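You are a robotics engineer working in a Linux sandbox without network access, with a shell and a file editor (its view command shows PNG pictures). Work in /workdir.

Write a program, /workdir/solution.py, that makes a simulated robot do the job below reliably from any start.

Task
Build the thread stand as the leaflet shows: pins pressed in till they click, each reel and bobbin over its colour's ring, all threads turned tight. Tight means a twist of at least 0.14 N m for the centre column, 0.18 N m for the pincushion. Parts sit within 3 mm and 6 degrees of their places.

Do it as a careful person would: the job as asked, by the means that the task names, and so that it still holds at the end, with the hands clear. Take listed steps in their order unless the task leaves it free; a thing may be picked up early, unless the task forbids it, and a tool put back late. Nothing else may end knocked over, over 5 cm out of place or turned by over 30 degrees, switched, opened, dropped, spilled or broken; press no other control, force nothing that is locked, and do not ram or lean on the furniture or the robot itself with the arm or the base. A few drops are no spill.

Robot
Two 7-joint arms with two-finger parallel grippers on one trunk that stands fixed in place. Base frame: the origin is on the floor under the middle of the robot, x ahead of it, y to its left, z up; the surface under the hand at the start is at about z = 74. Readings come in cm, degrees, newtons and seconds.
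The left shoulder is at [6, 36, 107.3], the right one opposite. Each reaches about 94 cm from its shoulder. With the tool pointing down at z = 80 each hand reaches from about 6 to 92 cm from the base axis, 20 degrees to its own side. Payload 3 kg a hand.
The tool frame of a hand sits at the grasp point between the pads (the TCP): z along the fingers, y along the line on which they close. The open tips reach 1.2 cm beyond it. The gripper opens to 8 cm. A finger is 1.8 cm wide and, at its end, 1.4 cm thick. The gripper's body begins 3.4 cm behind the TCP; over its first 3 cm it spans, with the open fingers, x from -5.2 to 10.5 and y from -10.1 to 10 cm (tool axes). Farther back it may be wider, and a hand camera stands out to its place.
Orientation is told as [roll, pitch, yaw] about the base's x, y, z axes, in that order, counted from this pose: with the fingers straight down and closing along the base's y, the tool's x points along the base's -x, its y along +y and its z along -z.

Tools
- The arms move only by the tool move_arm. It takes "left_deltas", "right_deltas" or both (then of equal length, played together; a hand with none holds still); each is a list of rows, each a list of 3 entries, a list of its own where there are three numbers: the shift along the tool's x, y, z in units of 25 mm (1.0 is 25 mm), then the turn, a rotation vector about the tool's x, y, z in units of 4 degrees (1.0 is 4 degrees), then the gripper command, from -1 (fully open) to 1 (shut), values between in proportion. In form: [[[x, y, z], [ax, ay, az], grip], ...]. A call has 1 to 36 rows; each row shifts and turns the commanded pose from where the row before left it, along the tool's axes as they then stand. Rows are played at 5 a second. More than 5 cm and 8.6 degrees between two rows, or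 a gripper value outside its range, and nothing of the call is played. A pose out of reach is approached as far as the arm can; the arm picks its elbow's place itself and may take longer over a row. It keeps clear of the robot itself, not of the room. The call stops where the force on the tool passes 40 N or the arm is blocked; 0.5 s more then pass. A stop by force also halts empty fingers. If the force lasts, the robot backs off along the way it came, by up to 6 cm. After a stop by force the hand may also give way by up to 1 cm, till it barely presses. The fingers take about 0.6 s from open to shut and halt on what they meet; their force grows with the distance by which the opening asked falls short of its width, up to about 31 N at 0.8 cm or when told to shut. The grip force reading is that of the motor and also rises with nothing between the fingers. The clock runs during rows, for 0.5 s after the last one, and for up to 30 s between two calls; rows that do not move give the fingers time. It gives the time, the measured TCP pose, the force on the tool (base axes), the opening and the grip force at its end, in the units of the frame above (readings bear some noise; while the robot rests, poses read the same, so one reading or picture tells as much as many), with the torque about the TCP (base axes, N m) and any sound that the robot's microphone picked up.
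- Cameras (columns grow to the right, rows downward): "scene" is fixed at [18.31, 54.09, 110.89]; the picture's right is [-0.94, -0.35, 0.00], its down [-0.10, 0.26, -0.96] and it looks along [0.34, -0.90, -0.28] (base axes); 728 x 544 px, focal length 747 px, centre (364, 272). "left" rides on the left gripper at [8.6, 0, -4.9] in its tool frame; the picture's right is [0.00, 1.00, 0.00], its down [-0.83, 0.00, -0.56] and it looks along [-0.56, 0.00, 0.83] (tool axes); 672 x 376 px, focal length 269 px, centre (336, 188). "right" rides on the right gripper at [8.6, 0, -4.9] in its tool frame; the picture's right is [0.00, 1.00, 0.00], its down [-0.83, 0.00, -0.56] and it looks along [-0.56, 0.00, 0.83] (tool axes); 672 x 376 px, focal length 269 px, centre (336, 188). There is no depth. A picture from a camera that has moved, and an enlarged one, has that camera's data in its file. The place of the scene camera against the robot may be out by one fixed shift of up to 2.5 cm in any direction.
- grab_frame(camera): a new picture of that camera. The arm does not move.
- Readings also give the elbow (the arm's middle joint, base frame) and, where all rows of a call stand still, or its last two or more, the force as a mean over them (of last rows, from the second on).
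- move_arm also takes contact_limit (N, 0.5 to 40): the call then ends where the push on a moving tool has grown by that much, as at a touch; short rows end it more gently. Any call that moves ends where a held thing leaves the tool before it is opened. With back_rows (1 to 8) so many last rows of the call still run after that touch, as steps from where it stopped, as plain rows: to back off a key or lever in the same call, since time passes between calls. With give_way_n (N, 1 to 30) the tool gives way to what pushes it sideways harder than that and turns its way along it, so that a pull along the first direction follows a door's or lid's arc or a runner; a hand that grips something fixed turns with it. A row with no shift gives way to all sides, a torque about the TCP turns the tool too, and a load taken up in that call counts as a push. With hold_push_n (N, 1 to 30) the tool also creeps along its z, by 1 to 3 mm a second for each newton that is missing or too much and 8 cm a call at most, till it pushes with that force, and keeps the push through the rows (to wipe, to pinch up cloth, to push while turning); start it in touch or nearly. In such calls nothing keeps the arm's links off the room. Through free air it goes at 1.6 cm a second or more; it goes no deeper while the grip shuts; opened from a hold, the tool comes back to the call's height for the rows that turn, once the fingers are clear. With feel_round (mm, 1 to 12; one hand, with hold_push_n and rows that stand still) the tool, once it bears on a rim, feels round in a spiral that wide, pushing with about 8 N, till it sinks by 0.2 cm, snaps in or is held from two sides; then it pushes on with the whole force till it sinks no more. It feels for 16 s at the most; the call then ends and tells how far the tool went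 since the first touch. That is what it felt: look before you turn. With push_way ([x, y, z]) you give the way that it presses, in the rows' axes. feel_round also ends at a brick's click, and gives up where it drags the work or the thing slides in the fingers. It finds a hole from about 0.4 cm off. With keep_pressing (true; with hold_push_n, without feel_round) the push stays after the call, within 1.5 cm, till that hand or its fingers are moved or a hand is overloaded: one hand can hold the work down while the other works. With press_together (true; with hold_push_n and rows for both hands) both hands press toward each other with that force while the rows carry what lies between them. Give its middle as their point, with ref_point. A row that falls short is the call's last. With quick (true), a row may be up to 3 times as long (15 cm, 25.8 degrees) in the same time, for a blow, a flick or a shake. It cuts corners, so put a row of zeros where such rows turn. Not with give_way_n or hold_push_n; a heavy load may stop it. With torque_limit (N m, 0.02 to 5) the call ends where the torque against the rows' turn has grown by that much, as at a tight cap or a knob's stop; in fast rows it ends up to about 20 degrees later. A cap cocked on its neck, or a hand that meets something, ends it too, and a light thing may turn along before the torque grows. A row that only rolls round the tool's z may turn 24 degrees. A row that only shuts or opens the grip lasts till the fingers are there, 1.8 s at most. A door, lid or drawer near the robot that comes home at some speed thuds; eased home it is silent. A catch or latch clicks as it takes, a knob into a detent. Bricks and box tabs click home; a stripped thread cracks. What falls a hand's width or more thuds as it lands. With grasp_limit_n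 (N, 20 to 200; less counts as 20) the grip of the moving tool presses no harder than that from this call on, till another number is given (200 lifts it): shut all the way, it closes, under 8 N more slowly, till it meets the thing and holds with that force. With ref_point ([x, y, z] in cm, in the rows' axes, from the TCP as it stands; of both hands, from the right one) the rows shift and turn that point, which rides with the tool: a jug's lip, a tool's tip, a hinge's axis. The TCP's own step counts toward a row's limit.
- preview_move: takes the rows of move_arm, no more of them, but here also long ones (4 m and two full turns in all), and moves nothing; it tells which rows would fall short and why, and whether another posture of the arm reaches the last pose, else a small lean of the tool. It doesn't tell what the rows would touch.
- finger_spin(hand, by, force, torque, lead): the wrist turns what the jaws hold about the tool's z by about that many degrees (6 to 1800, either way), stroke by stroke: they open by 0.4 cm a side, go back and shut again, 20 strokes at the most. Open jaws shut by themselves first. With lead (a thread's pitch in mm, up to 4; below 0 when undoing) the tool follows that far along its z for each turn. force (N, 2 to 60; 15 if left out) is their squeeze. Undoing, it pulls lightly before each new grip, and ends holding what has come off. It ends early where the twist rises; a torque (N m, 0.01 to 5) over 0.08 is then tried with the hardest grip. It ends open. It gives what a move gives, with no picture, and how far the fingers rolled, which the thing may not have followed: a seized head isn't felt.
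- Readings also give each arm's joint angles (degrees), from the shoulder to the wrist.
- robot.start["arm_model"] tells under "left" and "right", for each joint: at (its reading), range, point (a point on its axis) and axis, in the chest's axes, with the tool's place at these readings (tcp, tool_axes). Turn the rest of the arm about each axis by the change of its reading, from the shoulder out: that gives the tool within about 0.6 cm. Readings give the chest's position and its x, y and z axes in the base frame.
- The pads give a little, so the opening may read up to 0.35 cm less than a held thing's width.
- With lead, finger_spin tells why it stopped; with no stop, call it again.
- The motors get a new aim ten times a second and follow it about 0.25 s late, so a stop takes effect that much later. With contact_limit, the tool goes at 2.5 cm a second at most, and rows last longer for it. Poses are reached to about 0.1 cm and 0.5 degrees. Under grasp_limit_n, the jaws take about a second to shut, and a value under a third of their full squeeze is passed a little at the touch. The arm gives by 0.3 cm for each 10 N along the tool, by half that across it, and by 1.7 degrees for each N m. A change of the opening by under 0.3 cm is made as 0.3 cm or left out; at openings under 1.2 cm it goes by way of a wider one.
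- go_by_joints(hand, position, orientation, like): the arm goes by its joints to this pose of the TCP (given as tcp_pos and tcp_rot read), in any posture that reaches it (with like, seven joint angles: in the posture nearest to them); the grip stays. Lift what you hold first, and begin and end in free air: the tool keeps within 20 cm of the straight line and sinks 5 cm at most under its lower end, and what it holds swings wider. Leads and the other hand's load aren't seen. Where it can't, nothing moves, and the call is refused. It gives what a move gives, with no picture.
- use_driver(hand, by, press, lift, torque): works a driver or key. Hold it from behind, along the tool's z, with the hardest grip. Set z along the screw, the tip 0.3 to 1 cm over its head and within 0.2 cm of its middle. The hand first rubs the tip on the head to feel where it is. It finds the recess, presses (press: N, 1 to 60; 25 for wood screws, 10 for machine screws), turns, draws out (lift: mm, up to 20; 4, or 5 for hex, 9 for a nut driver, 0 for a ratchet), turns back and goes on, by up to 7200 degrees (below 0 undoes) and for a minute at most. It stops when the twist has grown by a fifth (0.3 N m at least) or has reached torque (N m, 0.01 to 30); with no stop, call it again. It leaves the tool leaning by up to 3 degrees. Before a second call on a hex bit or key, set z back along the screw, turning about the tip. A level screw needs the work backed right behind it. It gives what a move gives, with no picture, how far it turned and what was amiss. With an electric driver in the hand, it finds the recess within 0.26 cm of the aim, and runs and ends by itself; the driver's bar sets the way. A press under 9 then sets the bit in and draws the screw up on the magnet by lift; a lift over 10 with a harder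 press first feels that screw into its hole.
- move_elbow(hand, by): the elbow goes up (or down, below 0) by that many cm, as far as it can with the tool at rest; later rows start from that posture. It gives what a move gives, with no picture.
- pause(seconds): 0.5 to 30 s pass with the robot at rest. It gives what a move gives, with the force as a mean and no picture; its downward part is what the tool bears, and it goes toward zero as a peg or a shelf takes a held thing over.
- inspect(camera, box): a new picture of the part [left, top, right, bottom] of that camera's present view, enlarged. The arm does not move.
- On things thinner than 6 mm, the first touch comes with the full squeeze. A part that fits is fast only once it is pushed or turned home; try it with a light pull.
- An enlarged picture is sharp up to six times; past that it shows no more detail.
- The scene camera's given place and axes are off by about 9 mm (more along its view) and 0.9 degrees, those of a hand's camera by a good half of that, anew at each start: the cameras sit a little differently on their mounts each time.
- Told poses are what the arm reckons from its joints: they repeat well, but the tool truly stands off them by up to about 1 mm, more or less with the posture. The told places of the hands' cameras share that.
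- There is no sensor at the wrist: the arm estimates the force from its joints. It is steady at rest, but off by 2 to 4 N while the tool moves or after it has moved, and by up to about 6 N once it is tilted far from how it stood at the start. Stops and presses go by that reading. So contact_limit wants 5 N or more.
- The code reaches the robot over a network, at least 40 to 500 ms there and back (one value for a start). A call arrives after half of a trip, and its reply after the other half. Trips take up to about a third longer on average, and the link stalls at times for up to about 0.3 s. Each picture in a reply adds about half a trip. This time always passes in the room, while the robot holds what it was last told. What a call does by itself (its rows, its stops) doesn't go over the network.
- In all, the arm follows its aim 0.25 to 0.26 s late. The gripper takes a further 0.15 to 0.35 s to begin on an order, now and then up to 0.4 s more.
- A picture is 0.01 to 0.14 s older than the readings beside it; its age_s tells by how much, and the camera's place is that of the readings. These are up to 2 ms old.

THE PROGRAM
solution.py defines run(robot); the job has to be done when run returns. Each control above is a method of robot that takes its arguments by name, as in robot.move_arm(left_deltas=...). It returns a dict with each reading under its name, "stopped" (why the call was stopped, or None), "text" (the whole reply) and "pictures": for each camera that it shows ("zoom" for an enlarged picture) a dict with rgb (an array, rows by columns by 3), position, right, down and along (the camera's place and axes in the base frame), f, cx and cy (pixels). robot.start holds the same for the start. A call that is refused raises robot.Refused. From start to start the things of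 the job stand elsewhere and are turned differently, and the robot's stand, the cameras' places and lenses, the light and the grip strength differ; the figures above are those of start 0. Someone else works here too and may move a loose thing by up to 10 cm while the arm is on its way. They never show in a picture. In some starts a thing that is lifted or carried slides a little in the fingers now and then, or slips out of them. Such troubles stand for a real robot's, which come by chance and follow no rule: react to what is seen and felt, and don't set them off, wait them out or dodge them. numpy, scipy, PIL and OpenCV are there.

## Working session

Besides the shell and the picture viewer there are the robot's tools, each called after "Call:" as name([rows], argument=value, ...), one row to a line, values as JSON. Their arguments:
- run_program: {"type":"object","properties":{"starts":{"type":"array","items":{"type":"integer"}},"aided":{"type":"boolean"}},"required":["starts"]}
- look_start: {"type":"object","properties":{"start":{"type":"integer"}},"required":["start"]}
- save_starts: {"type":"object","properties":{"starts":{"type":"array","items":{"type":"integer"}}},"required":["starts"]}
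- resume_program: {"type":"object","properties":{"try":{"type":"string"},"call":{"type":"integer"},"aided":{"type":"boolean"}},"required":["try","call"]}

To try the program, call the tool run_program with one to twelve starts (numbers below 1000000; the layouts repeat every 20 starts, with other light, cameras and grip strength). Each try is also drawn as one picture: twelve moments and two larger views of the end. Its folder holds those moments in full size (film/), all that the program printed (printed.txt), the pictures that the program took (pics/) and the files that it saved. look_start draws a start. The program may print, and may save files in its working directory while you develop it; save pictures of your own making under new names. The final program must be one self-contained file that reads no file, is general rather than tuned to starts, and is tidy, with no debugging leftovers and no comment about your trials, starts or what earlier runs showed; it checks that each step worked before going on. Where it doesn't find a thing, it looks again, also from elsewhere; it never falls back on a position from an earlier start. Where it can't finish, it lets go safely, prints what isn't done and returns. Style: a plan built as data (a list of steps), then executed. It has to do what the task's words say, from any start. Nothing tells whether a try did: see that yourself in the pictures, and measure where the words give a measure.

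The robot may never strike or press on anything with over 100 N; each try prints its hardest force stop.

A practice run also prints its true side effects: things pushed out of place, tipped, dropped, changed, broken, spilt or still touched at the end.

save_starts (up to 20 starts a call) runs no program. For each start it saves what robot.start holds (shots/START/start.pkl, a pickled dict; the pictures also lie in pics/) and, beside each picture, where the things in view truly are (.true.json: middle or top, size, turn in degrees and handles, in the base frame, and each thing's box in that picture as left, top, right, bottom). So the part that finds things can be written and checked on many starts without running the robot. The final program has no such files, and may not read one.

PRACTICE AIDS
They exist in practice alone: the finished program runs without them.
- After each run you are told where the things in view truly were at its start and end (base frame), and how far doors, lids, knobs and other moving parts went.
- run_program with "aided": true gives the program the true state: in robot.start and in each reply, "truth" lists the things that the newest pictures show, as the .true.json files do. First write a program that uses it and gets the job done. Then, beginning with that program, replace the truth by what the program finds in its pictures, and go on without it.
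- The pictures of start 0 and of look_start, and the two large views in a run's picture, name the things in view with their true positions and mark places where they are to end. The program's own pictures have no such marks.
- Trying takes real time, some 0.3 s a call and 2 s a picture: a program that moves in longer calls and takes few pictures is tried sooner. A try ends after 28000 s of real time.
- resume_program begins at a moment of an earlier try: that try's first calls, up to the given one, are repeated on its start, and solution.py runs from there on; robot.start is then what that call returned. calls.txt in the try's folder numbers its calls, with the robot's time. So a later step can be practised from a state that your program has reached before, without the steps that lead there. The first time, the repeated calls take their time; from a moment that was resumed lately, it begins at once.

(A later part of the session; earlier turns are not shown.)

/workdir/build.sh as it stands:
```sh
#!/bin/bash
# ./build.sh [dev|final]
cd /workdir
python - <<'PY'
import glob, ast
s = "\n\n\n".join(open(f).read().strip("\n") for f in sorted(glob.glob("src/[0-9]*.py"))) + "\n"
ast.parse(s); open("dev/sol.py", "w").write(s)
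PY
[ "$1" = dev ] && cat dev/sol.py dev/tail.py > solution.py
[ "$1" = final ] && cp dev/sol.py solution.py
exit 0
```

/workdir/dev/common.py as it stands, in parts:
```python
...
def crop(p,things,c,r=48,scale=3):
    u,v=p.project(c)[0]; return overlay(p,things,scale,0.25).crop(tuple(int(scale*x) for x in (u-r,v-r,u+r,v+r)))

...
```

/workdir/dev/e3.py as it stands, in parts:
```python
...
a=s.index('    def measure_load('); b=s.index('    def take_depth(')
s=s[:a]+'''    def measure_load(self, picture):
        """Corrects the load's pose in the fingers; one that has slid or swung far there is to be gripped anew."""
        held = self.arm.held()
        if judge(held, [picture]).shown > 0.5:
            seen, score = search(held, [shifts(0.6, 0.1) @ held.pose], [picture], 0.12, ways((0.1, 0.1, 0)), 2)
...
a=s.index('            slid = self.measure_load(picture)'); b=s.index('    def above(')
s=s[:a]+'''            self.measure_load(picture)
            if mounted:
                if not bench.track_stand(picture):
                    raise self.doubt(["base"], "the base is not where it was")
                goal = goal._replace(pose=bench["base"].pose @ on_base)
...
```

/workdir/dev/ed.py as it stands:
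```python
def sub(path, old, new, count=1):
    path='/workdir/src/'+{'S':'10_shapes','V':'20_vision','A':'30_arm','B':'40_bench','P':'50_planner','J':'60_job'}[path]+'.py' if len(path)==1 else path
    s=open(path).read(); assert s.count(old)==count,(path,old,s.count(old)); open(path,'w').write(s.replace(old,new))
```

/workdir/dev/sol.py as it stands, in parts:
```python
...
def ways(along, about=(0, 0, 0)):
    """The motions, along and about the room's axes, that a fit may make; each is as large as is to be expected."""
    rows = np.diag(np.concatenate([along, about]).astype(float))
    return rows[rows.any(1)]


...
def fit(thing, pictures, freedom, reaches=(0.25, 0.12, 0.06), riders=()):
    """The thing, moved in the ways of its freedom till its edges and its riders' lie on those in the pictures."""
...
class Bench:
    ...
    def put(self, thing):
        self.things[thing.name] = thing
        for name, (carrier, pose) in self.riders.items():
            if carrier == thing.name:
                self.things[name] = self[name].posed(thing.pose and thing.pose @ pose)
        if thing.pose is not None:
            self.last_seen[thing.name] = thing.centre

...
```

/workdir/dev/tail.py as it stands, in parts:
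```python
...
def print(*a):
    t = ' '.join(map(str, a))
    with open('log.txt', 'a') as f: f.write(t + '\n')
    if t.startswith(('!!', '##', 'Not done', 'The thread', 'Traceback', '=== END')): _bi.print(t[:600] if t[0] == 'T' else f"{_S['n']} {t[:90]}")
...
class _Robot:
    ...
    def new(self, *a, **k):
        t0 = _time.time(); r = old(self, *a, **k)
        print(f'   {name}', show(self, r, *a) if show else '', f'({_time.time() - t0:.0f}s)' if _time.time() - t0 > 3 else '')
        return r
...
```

```bash
cd /workdir/dev; python - <<'E'
from ed import sub
sub('B','''        """Corrects the base's pose by its rings and by what is on it; tells whether it is there."""''','''        """Corrects the base's pose by its rings and by what is fixed to it; tells whether it is there."""''')
sub('B','''        self.put(fit(base, [picture], ways((0.15, 0.15, 0), (0, 0, 0.3)), (0.4, 0.2, 0.1, 0.05), [self[name] for name in riders]))
''','''        fixed = [self[name] for name in riders if name in self.fixed]
        self.put(fit(base, [picture], ways((0.15, 0.15, 0), (0, 0, 0.3)), (0.4, 0.2, 0.1, 0.05), fixed))
''')
E
cat > ends.py <<'E'
import sys,glob
from PIL import Image, ImageDraw
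runs=sorted(glob.glob(f'/workdir/runs/{sys.argv[1]}*')); ims=[]
for r in runs:
    im=Image.open(r+'/film.png').convert('RGB'); w,h=im.size
    c=im.crop((0,int(h*float(sys.argv[2]) if len(sys.argv)>2 else 0),w,h)); c=c.resize((1000,int(c.height*1000/w)),Image.LANCZOS); ImageDraw.Draw(c).text((4,4),r.split('/')[-1],fill='red'); ims.append(c)
G=Image.new('RGB',(2000,ims[0].height*((len(ims)+1)//2)))
for i,m in enumerate(ims): G.paste(m,(i%2*1000,i//2*m.height))
G.save('/workdir/pics/a.png'); print(im.size,G.size)
E
python ends.py 037 0.6
```

```text
(1280, 1000) (2000, 936)
```

View /workdir/pics/a.png

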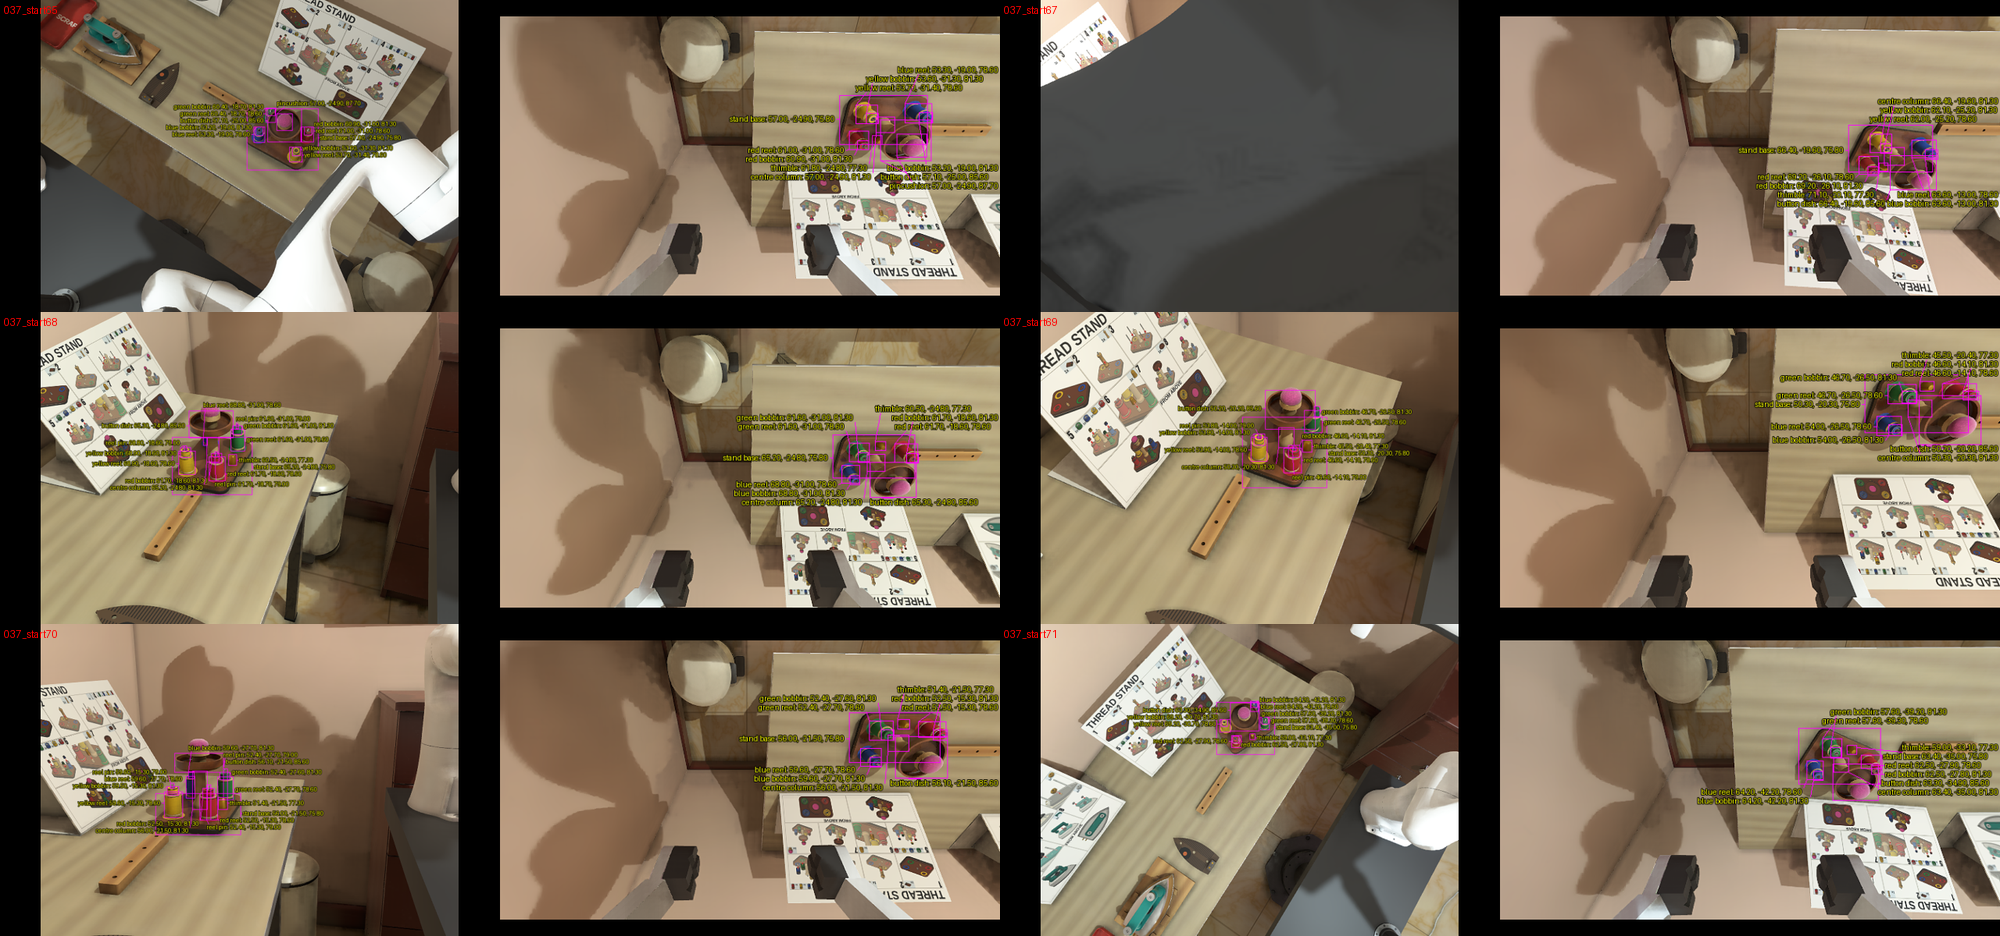

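```bash
cd /workdir; cat runs/03*/log.txt | grep -o "heard: [a-z ,]*" | sort | uniq -c; ./build.sh && (cat dev/sol.py dev/tail.py dev/drop.py; echo "_some(('column',.5),('pin',1),('reel',1),('bobbin',1),('thimble',.7),('dish',.6),('cushion',.7))") > solution.py
```

```text
     51 heard: snap
```

Call:
run_program(starts=[12,13,14,15,16,17], aided=true)

```text
start 12: the program ran to its end; ended at 2036 s after 523 calls; force stops 0; side effects: none; picture: runs/038_start12/film.png
truly, at the start (base frame, cm): stand base middle [67.0, -35.6, 75.8], turned -179.0 degrees; red reel middle [49.1, -11.7, 76.1], turned -117.0 degrees; red bobbin middle [58.4, -58.9, 74.6], turned 87.0 degrees; yellow reel middle [57.8, 0.1, 76.1], turned -77.0 degrees; yellow bobbin middle [74.5, -7.1, 74.6], turned -131.0 degrees; blue reel middle [69.4, -20.9, 76.1], turned 82.0 degrees; blue bobbin middle [52.3, -28.0, 74.6], turned 69.0 degrees; green reel middle [72.3, 5.2, 76.1], turned 66.0 degrees; green bobbin middle [53.4, -19.7, 74.6], turned 166.0 degrees; thimble middle [57.1, -51.7, 75.1], turned 167.0 degrees; button dish middle [71.9, -57.2, 74.9], turned -177.0 degrees; reel pin middle [64.5, -1.5, 78.4], turned 90.0 degrees; reel pin middle [64.5, -6.5, 78.4], turned 90.0 degrees; reel pin middle [64.5, -11.5, 78.4], turned 90.0 degrees; reel pin middle [64.5, -16.5, 78.4], turned 90.0 degrees; centre column middle [47.7, -56.7, 75.6], turned 55.0 degrees
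truly, at the end (base frame, cm): stand base middle [67.0, -35.6, 75.8], turned -179.0 degrees; red reel middle [73.2, -31.9, 78.6], turned -106.0 degrees; red bobbin middle [73.1, -31.9, 81.3], turned 96.0 degrees; yellow reel middle [53.7, -1.6, 75.5], turned -56.0 degrees; yellow bobbin middle [74.5, -7.1, 74.6], turned -131.0 degrees; blue reel middle [60.8, -39.3, 78.6], turned 82.0 degrees; blue bobbin middle [54.9, -30.5, 74.6], turned 81.0 degrees; green reel middle [60.8, -32.1, 78.6], turned 70.0 degrees; green bobbin middle [60.7, -32.1, 81.3], turned 166.0 degrees; thimble middle [66.9, -31.0, 77.3], turned -71.0 degrees; button dish middle [67.1, -35.6, 85.6], turned -175.0 degrees; reel pin middle [73.3, -39.1, 79.0], turned 30.0 degrees; reel pin middle [60.9, -39.3, 79.0], turned 89.0 degrees; centre column middle [67.0, -35.6, 81.3], turned -117.0 degrees; pincushion middle [67.0, -35.6, 87.7], turned -94.0 degrees
116 ## FORCED DROP of pin for the red ring after row 14 of 19 at [72.24 -23.24 84.37]
116 !! the pin for the red ring slipped out of the fingers
200 ## FORCED DROP of yellow reel after row 9 of 25 at [57.79 0.08 86.88]
200 !! the yellow reel slipped out of the fingers
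336 ## GAVE UP yellow reel
384 ## FORCED DROP of blue bobbin after row 11 of 17 at [55.20 -30.91 85.55]
384 !! the blue bobbin slipped out of the fingers
401 !! the fingers don't get down to the blue bobbin
405 !! the fingers don't get down to the blue bobbin
409 !! the fingers don't get down to the blue bobbin
415 !! the fingers don't get down to the blue bobbin
423 !! the left arm falls short of its goal
427 !! the fingers don't get down to the blue bobbin
435 !! the left arm falls short of its goal
444 ## FORCED DROP of pincushion after row 6 of 7 at [50.57 -45.52 78.89]
444 !! the pincushion slipped out of the fingers
445 ## GAVE UP blue bobbin
480 ## FORCED DROP of thimble after row 40 of 44 at [67.01 -30.95 85.95]
480 !! the thimble slipped out of the fingers
The thread stand is built.
523 === END calls 523 wall 2098

start 13: the program ran to its end; ended at 2676 s after 680 calls; force stops 0; side effects: none; picture: runs/038_start13/film.png
truly, at the start (base frame, cm): stand base middle [61.0, -26.5, 75.8], turned -90.0 degrees; red reel middle [48.5, -17.6, 76.1], turned 157.0 degrees; red bobbin middle [74.4, -12.6, 74.6], turned 106.0 degrees; yellow reel middle [47.2, -1.4, 76.1], turned -69.0 degrees; yellow bobbin middle [58.1, -11.5, 74.6], turned 153.0 degrees; blue reel middle [51.0, 6.9, 76.1], turned -131.0 degrees; blue bobbin middle [48.1, -32.0, 74.6], turned -84.0 degrees; green reel middle [74.9, -6.8, 76.1], turned -65.0 degrees; green bobbin middle [69.8, -13.3, 74.6], turned 43.0 degrees; thimble middle [58.3, -53.3, 75.1], turned 92.0 degrees; button dish middle [64.6, -44.4, 74.9], turned 69.0 degrees; reel pin middle [64.5, 3.5, 78.4], turned 90.0 degrees; reel pin middle [64.5, -1.5, 78.4], turned 90.0 degrees; reel pin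 middle [64.5, -6.5, 78.4], turned 90.0 degrees; reel pin middle [64.5, -11.5, 78.4], turned 90.0 degrees; centre column middle [51.1, -44.3, 75.6], turned -90.0 degrees
truly, at the end (base frame, cm): stand base middle [61.0, -26.5, 75.8], turned -90.0 degrees; red reel middle [57.4, -20.2, 78.6], turned 156.0 degrees; red bobbin middle [57.4, -20.4, 81.3], turned 105.0 degrees; yellow reel middle [64.7, -20.2, 78.6], turned -69.0 degrees; yellow bobbin middle [64.5, -20.2, 81.3], turned -138.0 degrees; blue reel middle [64.6, -32.7, 78.6], turned -131.0 degrees; blue bobbin middle [64.7, -32.7, 81.3], turned -42.0 degrees; green reel middle [57.4, -32.7, 78.6], turned -64.0 degrees; green bobbin middle [57.4, -32.7, 81.3], turned 52.0 degrees; thimble middle [56.3, -26.5, 77.3], turned 71.0 degrees; button dish middle [60.9, -26.4, 85.6], turned 75.0 degrees; reel pin middle [57.4, -20.3, 79.0], turned 91.0 degrees; reel pin middle [57.4, -32.7, 79.0], turned 89.0 degrees; centre column middle [61.0, -26.5, 81.3], turned 62.0 degrees; pincushion middle [64.7, -40.0, 76.5], turned 86.0 degrees
43 ## FORCED DROP of centre column after row 12 of 20 at [53.63 -45.38 82.38]
43 !! the centre column slipped out of the fingers
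106 ## FORCED DROP of pin for the blue ring after row 16 of 17 at [64.54 -32.67 83.41]
106 !! the pin for the blue ring slipped out of the fingers
138 !! the pin for the blue ring has shifted in the fingers
262 ## FORCED DROP of red reel after row 8 of 14 at [48.47 -17.60 85.73]
262 !! the red reel slipped out of the fingers
311 ## FORCED DROP of blue bobbin after row 4 of 18 at [48.07 -32.07 78.91]
311 !! the blue bobbin slipped out of the fingers
402 ## FORCED DROP of button dish after row 11 of 21 at [64.51 -44.46 88.04]
402 !! the button dish slipped out of the fingers
434 ## FORCED DROP of pincushion after row 9 of 20 at [76.02 -34.38 87.29]
434 !! the pincushion slipped out of the fingers
573 !! the pincushion is nowhere in sight
608 !! the pincushion is nowhere in sight
643 !! the pincushion is nowhere in sight
678 !! the pincushion is nowhere in sight
678 ## GAVE UP pincushion
680 Not done: pincushion
680 === END calls 680 wall 2917

start 14: the program ran to its end; ended at 3308 s after 920 calls; force stops 0; side effects: rs thimble on the floor; picture: runs/038_start14/film.png
truly, at the start (base frame, cm): stand base middle [68.2, -27.1, 75.8], turned -104.0 degrees; red reel middle [84.4, -27.8, 76.1], turned 159.0 degrees; red bobbin middle [86.7, -14.0, 74.6], turned 121.0 degrees; yellow reel middle [69.4, -0.1, 76.1], turned -161.0 degrees; yellow bobbin middle [71.2, -41.9, 74.6], turned -1.0 degrees; blue reel middle [80.6, -20.9, 76.1], turned 177.0 degrees; blue bobbin middle [61.0, 2.5, 74.6], turned 45.0 degrees; green reel middle [79.1, 5.8, 76.1], turned -106.0 degrees; green bobbin middle [55.7, -11.1, 74.6], turned 127.0 degrees; thimble middle [54.0, -19.0, 75.1], turned 138.0 degrees; button dish middle [71.2, -50.9, 74.9],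 turned -94.0 degrees; reel pin middle [74.5, 3.5, 78.4], turned 90.0 degrees; reel pin middle [74.5, -1.5, 78.4], turned 90.0 degrees; reel pin middle [74.5, -6.5, 78.4], turned 90.0 degrees; reel pin middle [74.5, -11.5, 78.4], turned 90.0 degrees; centre column middle [84.0, -36.7, 75.6], turned 51.0 degrees
truly, at the end (base frame, cm): stand base middle [68.2, -27.1, 75.8], turned -104.0 degrees; red reel middle [66.3, -20.3, 78.6], turned 160.0 degrees; red bobbin middle [66.2, -20.2, 81.3], turned 47.0 degrees; yellow reel middle [73.3, -21.9, 78.6], turned -165.0 degrees; yellow bobbin middle [73.3, -22.0, 81.3], turned 7.0 degrees; blue reel middle [79.7, -19.4, 75.5], turned -148.0 degrees; blue bobbin middle [61.0, 2.5, 74.6], turned 45.0 degrees; green reel middle [63.2, -32.2, 78.6], turned 156.0 degrees; green bobbin middle [63.2, -32.3, 81.3], turned 140.0 degrees; thimble middle [59.9, -36.8, 0.8], turned 39.0 degrees; button dish middle [68.2, -27.0, 85.6], turned -98.0 degrees; reel pin middle [66.3, -20.2, 79.0], turned 82.0 degrees; reel pin middle [73.3, -22.0, 79.0], turned 85.0 degrees; reel pin middle [70.2, -34.0, 79.0], turned 91.0 degrees; reel pin middle [63.2, -32.2, 79.0], turned 97.0 degrees; centre column middle [68.2, -27.1, 81.3], turned -115.0 degrees
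43 ## FORCED DROP of centre column after row 6 of 11 at [81.68 -39.53 77.95]
43 !! the centre column slipped out of the fingers
116 ## FORCED DROP of pin for the blue ring after row 8 of 20 at [74.51 -8.08 85.63]
116 !! the pin for the blue ring slipped out of the fingers
186 !! the green reel slipped out of the fingers
224 ## FORCED DROP of blue reel after row 10 of 16 at [78.94 -23.34 86.90]
224 !! the blue reel slipped out of the fingers
344 !! no grip on the blue reel leads to its place
344 ## GAVE UP blue reel
389 !! not in the expected place: green bobbin
424 ## FORCED DROP of yellow bobbin after row 7 of 17 at [71.17 -41.96 82.97]
424 !! the yellow bobbin slipped out of the fingers
470 ## FORCED DROP of thimble after row 10 of 22 at [49.14 -6.88 78.52]
470 !! the thimble slipped out of the fingers
507 !! the thimble is nowhere in sight
543 !! the thimble is nowhere in sight
579 !! the thimble is nowhere in sight
615 !! the thimble is nowhere in sight
651 !! the thimble is nowhere in sight
687 !! the thimble is nowhere in sight
723 !! the thimble is nowhere in sight
759 !! the thimble is nowhere in sight
759 ## GAVE UP thimble
853 ## FORCED DROP of pincushion after row 7 of 21 at [59.06 -43.56 81.71]
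853 !! the pincushion slipped out of the fingers
The thread stand is built.
920 === END calls 920 wall 3322

start 15: the program ran to its end; ended at 3406 s after 783 calls; force stops 0; side effects: rs cushion on the floor; picture: runs/038_start15/film.png
truly, at the start (base frame, cm): stand base middle [58.7, -29.3, 75.8], turned 174.0 degrees; red reel middle [48.4, -12.1, 76.1], turned -85.0 degrees; red bobbin middle [44.2, -25.1, 74.6], turned 48.0 degrees; yellow reel middle [47.9, -3.1, 76.1], turned 114.0 degrees; yellow bobbin middle [42.1, -6.7, 74.6], turned -173.0 degrees; blue reel middle [68.6, -16.7, 76.1], turned 123.0 degrees; blue bobbin middle [42.8, -12.8, 74.6], turned -99.0 degrees; green reel middle [65.9, -3.2, 76.1], turned 27.0 degrees; green bobbin middle [56.2, -52.0, 74.6], turned -108.0 degrees; thimble middle [62.9, -40.6, 75.1], turned 22.0 degrees; button dish middle [69.7, -53.1, 74.9], turned 81.0 degrees; reel pin middle [59.5, -1.5, 78.4], turned 90.0 degrees; reel pin middle [59.5, -6.5, 78.4], turned 90.0 degrees; reel pin middle [59.5, -11.5, 78.4], turned 90.0 degrees; reel pin middle [59.5, -16.5, 78.4], turned 90.0 degrees; centre column middle [43.6, -39.7, 75.6], turned 102.0 degrees
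truly, at the end (base frame, cm): stand base middle [58.6, -29.3, 75.8], turned 174.0 degrees; red reel middle [65.1, -26.4, 78.6], turned -81.0 degrees; red bobbin middle [65.1, -26.4, 81.3], turned 72.0 degrees; yellow reel middle [64.4, -33.6, 78.6], turned 120.0 degrees; yellow bobbin middle [64.4, -33.6, 81.3], turned -130.0 degrees; blue reel middle [52.1, -32.3, 78.6], turned 147.0 degrees; blue bobbin middle [52.1, -32.3, 81.3], turned -94.0 degrees; green reel middle [52.8, -25.1, 78.6], turned 31.0 degrees; green bobbin middle [52.9, -25.1, 81.3], turned -106.0 degrees; thimble middle [58.2, -20.1, 74.8], turned 8.0 degrees; button dish middle [58.5, -29.3, 85.6], turned 84.0 degrees; reel pin middle [65.1, -26.4, 79.0], turned 92.0 degrees; reel pin middle [64.4, -33.6, 79.0], turned 95.0 degrees; reel pin middle [52.0, -32.3, 79.0], turned 145.0 degrees; reel pin middle [52.8, -25.1, 79.0], turned -142.0 degrees; centre column middle [58.6, -29.3, 81.3], turned 176.0 degrees
73 ## FORCED DROP of pin for the green ring after row 9 of 9 at [52.92 -25.13 82.37]
73 !! the pin for the green ring slipped out of the fingers
201 ## FORCED DROP of yellow reel after row 17 of 22 at [61.56 -23.68 86.85]
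201 !! the yellow reel slipped out of the fingers
283 ## FORCED DROP of yellow bobbin after row 17 of 26 at [53.70 -16.15 87.70]
283 !! the yellow bobbin slipped out of the fingers
333 ## FORCED DROP of thimble after row 37 of 49 at [61.82 -11.05 86.40]
333 !! the thimble slipped out of the fingers
346 !! no grip on the thimble leads to its place
358 !! no grip on the thimble leads to its place
370 !! no grip on the thimble leads to its place
382 !! no grip on the thimble leads to its place
394 !! no grip on the thimble leads to its place
406 !! no grip on the thimble leads to its place
418 !! no grip on the thimble leads to its place
430 !! no grip on the thimble leads to its place
430 ## GAVE UP thimble
450 ## FORCED DROP of button dish after row 23 of 23 at [58.44 -29.44 89.89]
450 !! the button dish slipped out of the fingers
470 ## FORCED DROP of pincushion after row 20 of 25 at [57.65 -41.01 92.06]
470 !! the pincushion slipped out of the fingers
511 !! the pincushion is nowhere in sight
550 !! the pincushion is nowhere in sight
585 !! the pincushion is nowhere in sight
624 !! the pincushion is nowhere in sight
663 !! the pincushion is nowhere in sight
702 !! the pincushion is nowhere in sight
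741 !! the pincushion is nowhere in sight
780 !! the pincushion is nowhere in sight
780 ## GAVE UP pincushion
783 Not done: pincushion
783 === END calls 783 wall 3602

start 16: the program ran to its end; ended at 3101 s after 785 calls; force stops 0; side effects: rs cushion on the floor; picture: runs/038_start16/film.png
truly, at the start (base frame, cm): stand base middle [53.4, -26.7, 75.8], turned -93.0 degrees; red reel middle [70.8, -35.9, 76.1], turned 41.0 degrees; red bobbin middle [52.0, -13.6, 74.6], turned 66.0 degrees; yellow reel middle [52.2, -2.0, 76.1], turned 52.0 degrees; yellow bobbin middle [65.8, -26.1, 74.6], turned -102.0 degrees; blue reel middle [70.0, -2.5, 76.1], turned -140.0 degrees; blue bobbin middle [38.8, -43.8, 74.6], turned -178.0 degrees; green reel middle [44.3, -10.6, 76.1], turned 35.0 degrees; green bobbin middle [52.1, -48.0, 74.6], turned 169.0 degrees; thimble middle [69.7, -48.2, 75.1], turned 7.0 degrees; button dish middle [60.5, -45.5, 74.9], turned 88.0 degrees; reel pin middle [59.5, 3.5, 78.4], turned 90.0 degrees; reel pin middle [59.5, -1.5, 78.4], turned 90.0 degrees; reel pin middle [59.5, -6.5, 78.4], turned 90.0 degrees; reel pin middle [59.5, -11.5, 78.4], turned 90.0 degrees; centre column middle [47.9, -51.6, 75.6], turned 166.0 degrees
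truly, at the end (base frame, cm): stand base middle [53.4, -26.7, 75.8], turned -93.0 degrees; red reel middle [70.6, -28.4, 75.5], turned 80.0 degrees; red bobbin middle [52.0, -13.6, 74.6], turned 66.0 degrees; yellow reel middle [57.4, -20.7, 78.6], turned 64.0 degrees; yellow bobbin middle [57.3, -20.7, 81.3], turned 151.0 degrees; blue reel middle [56.7, -33.1, 78.6], turned -143.0 degrees; blue bobbin middle [56.7, -33.1, 81.3], turned -171.0 degrees; green reel middle [49.5, -32.8, 78.6], turned 43.0 degrees; green bobbin middle [49.5, -32.7, 81.3], turned -130.0 degrees; thimble middle [48.8, -26.5, 77.3], turned 134.0 degrees; button dish middle [53.4, -26.7, 85.6], turned 82.0 degrees; reel pin middle [50.1, -20.4, 79.0], turned 8.0 degrees; reel pin middle [57.3, -20.7, 79.0], turned 87.0 degrees; reel pin middle [56.7, -33.1, 79.0], turned 88.0 degrees; reel pin middle [49.5, -32.7, 79.0], turned 87.0 degrees; centre column middle [53.4, -26.7, 81.3], turned -110.0 degrees
43 ## FORCED DROP of centre column after row 3 of 23 at [47.92 -51.57 78.69]
43 !! the centre column slipped out of the fingers
136 ## FORCED DROP of pin for the red ring after row 7 of 13 at [56.73 -7.74 82.15]
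136 !! the pin for the red ring slipped out of the fingers
250 ## FORCED DROP of red reel after row 11 of 18 at [64.63 -29.50 86.13]
250 !! the red reel slipped out of the fingers
382 ## FORCED DROP of yellow bobbin after row 17 of 32 at [67.27 -19.21 81.88]
382 !! the yellow bobbin slipped out of the fingers
383 ## GAVE UP red reel
444 ## FORCED DROP of thimble after row 33 of 36 at [48.63 -26.49 84.65]
444 !! the thimble slipped out of the fingers
464 ## FORCED DROP of button dish after row 15 of 20 at [58.57 -38.96 89.35]
464 !! the button dish slipped out of the fingers
500 ## FORCED DROP of pincushion after row 9 of 24 at [54.63 -56.22 87.33]
500 !! the pincushion slipped out of the fingers
537 !! the pincushion is nowhere in sight
572 !! the pincushion is nowhere in sight
607 !! the pincushion is nowhere in sight
642 !! the pincushion is nowhere in sight
678 !! the pincushion is nowhere in sight
713 !! the pincushion is nowhere in sight
748 !! the pincushion is nowhere in sight
783 !! the pincushion is nowhere in sight
783 ## GAVE UP pincushion
785 Not done: pincushion
785 === END calls 785 wall 3519

start 17: the program ran to its end; ended at 291 s after 74 calls; force stops 0; side effects: none; picture: runs/038_start17/film.png
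truly, at the start (base frame, cm): stand base middle [55.0, -25.8, 75.8], turned -91.0 degrees; red reel middle [76.3, 6.0, 76.1], turned 34.0 degrees; red bobbin middle [68.0, -40.6, 74.6], turned 21.0 degrees; yellow reel middle [70.5, 1.6, 76.1], turned 96.0 degrees; yellow bobbin middle [49.9, -2.8, 74.6], turned -119.0 degrees; blue reel middle [43.9, 4.2, 76.1], turned 131.0 degrees; blue bobbin middle [42.5, -20.9, 74.6], turned 27.0 degrees; green reel middle [67.9, -16.7, 76.1], turned 32.0 degrees; green bobbin middle [43.8, -12.5, 74.6], turned -131.0 degrees; thimble middle [40.6, -27.9, 75.1], turned -100.0 degrees; button dish middle [57.0, -50.5, 74.9], turned 172.0 degrees; reel pin middle [59.5, 3.5, 78.4], turned 90.0 degrees; reel pin middle [59.5, -1.5, 78.4], turned 90.0 degrees; reel pin middle [59.5, -6.5, 78.4], turned 90.0 degrees; reel pin middle [59.5, -11.5, 78.4], turned 90.0 degrees; centre column middle [47.6, -39.1, 75.6], turned 147.0 degrees
truly, at the end (base frame, cm): stand base middle [56.4, -28.5, 75.8], turned -93.0 degrees; red reel middle [76.3, 6.0, 76.1], turned 34.0 degrees; red bobbin middle [68.0, -40.6, 74.6], turned 21.0 degrees; yellow reel middle [70.5, 1.6, 76.1], turned 96.0 degrees; yellow bobbin middle [49.9, -2.8, 74.6], turned -119.0 degrees; blue reel middle [43.9, 4.2, 76.1], turned 131.0 degrees; blue bobbin middle [42.5, -20.9, 74.6], turned 27.0 degrees; green reel middle [67.9, -16.7, 76.1], turned 32.0 degrees; green bobbin middle [43.8, -12.5, 74.6], turned -131.0 degrees; thimble middle [40.6, -27.9, 75.1], turned -100.0 degrees; button dish middle [57.0, -50.5, 74.9], turned 172.0 degrees; reel pin middle [59.5, 3.5, 78.4], turned 90.0 degrees; reel pin middle [59.5, -1.5, 78.4], turned 90.0 degrees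; reel pin middle [59.5, -6.5, 78.4], turned 90.0 degrees; reel pin middle [59.5, -11.5, 78.4], turned 90.0 degrees; centre column middle [47.6, -39.1, 75.6], turned 147.0 degrees
38 !! the fingers don't get down to the centre column
42 !! the fingers don't get down to the centre column
46 !! the fingers don't get down to the centre column
50 !! the fingers don't get down to the centre column
56 !! the fingers don't get down to the centre column
60 !! the fingers don't get down to the centre column
64 !! the fingers don't get down to the centre column
68 !! the fingers don't get down to the centre column
72 !! the fingers don't get down to the centre column
72 ## GAVE UP centre column
74 Not done: centre column, pin for the green ring, pin for the blue ring, pin for the yellow
74 === END calls 74 wall 375
```

```bash
cd /workdir && wc -l src/*.py && ls runs | tail -20 && cat dev/log.sh dev/brief.sh
```

```text
   372 src/10_shapes.py
   300 src/20_vision.py
   287 src/30_arm.py
   242 src/40_bench.py
   225 src/50_planner.py
   521 src/60_job.py
  1947 total
031_start64
031_start66
031_start79
031_start80
033_start79
034_start79
035_start79
036_start79
037_start65
037_start67
037_start68
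037_start69
037_start70
037_start71
038_start12
038_start13
038_start14
038_start15
038_start16
038_start17
#!/bin/bash
sed -E 's/ ?\|? ?(left|right)_mean force: \[[^]]*\]//g; s/ ?\|? ?(left|right) joints allow[^]]*\]//g; s/np.float64//g' $(ls $1/log.txt $1/files/log.txt $1/printed.txt 2>/dev/null | head -1)
#!/bin/bash
# brief.sh RUN FROM_REGEX [lines]
dev/log.sh runs/$1 | sed -n "/$2/,\$p" | grep -v "look_at/looks_round\|track_stand\| picture " | sed -E 's/ J\[[^]]*\]//; s/ t[0-9]+ / /' | awk '!/move_a/ || /stopped/ || /hold_push/' | cut -c1-190 | head -${3:-60}
```

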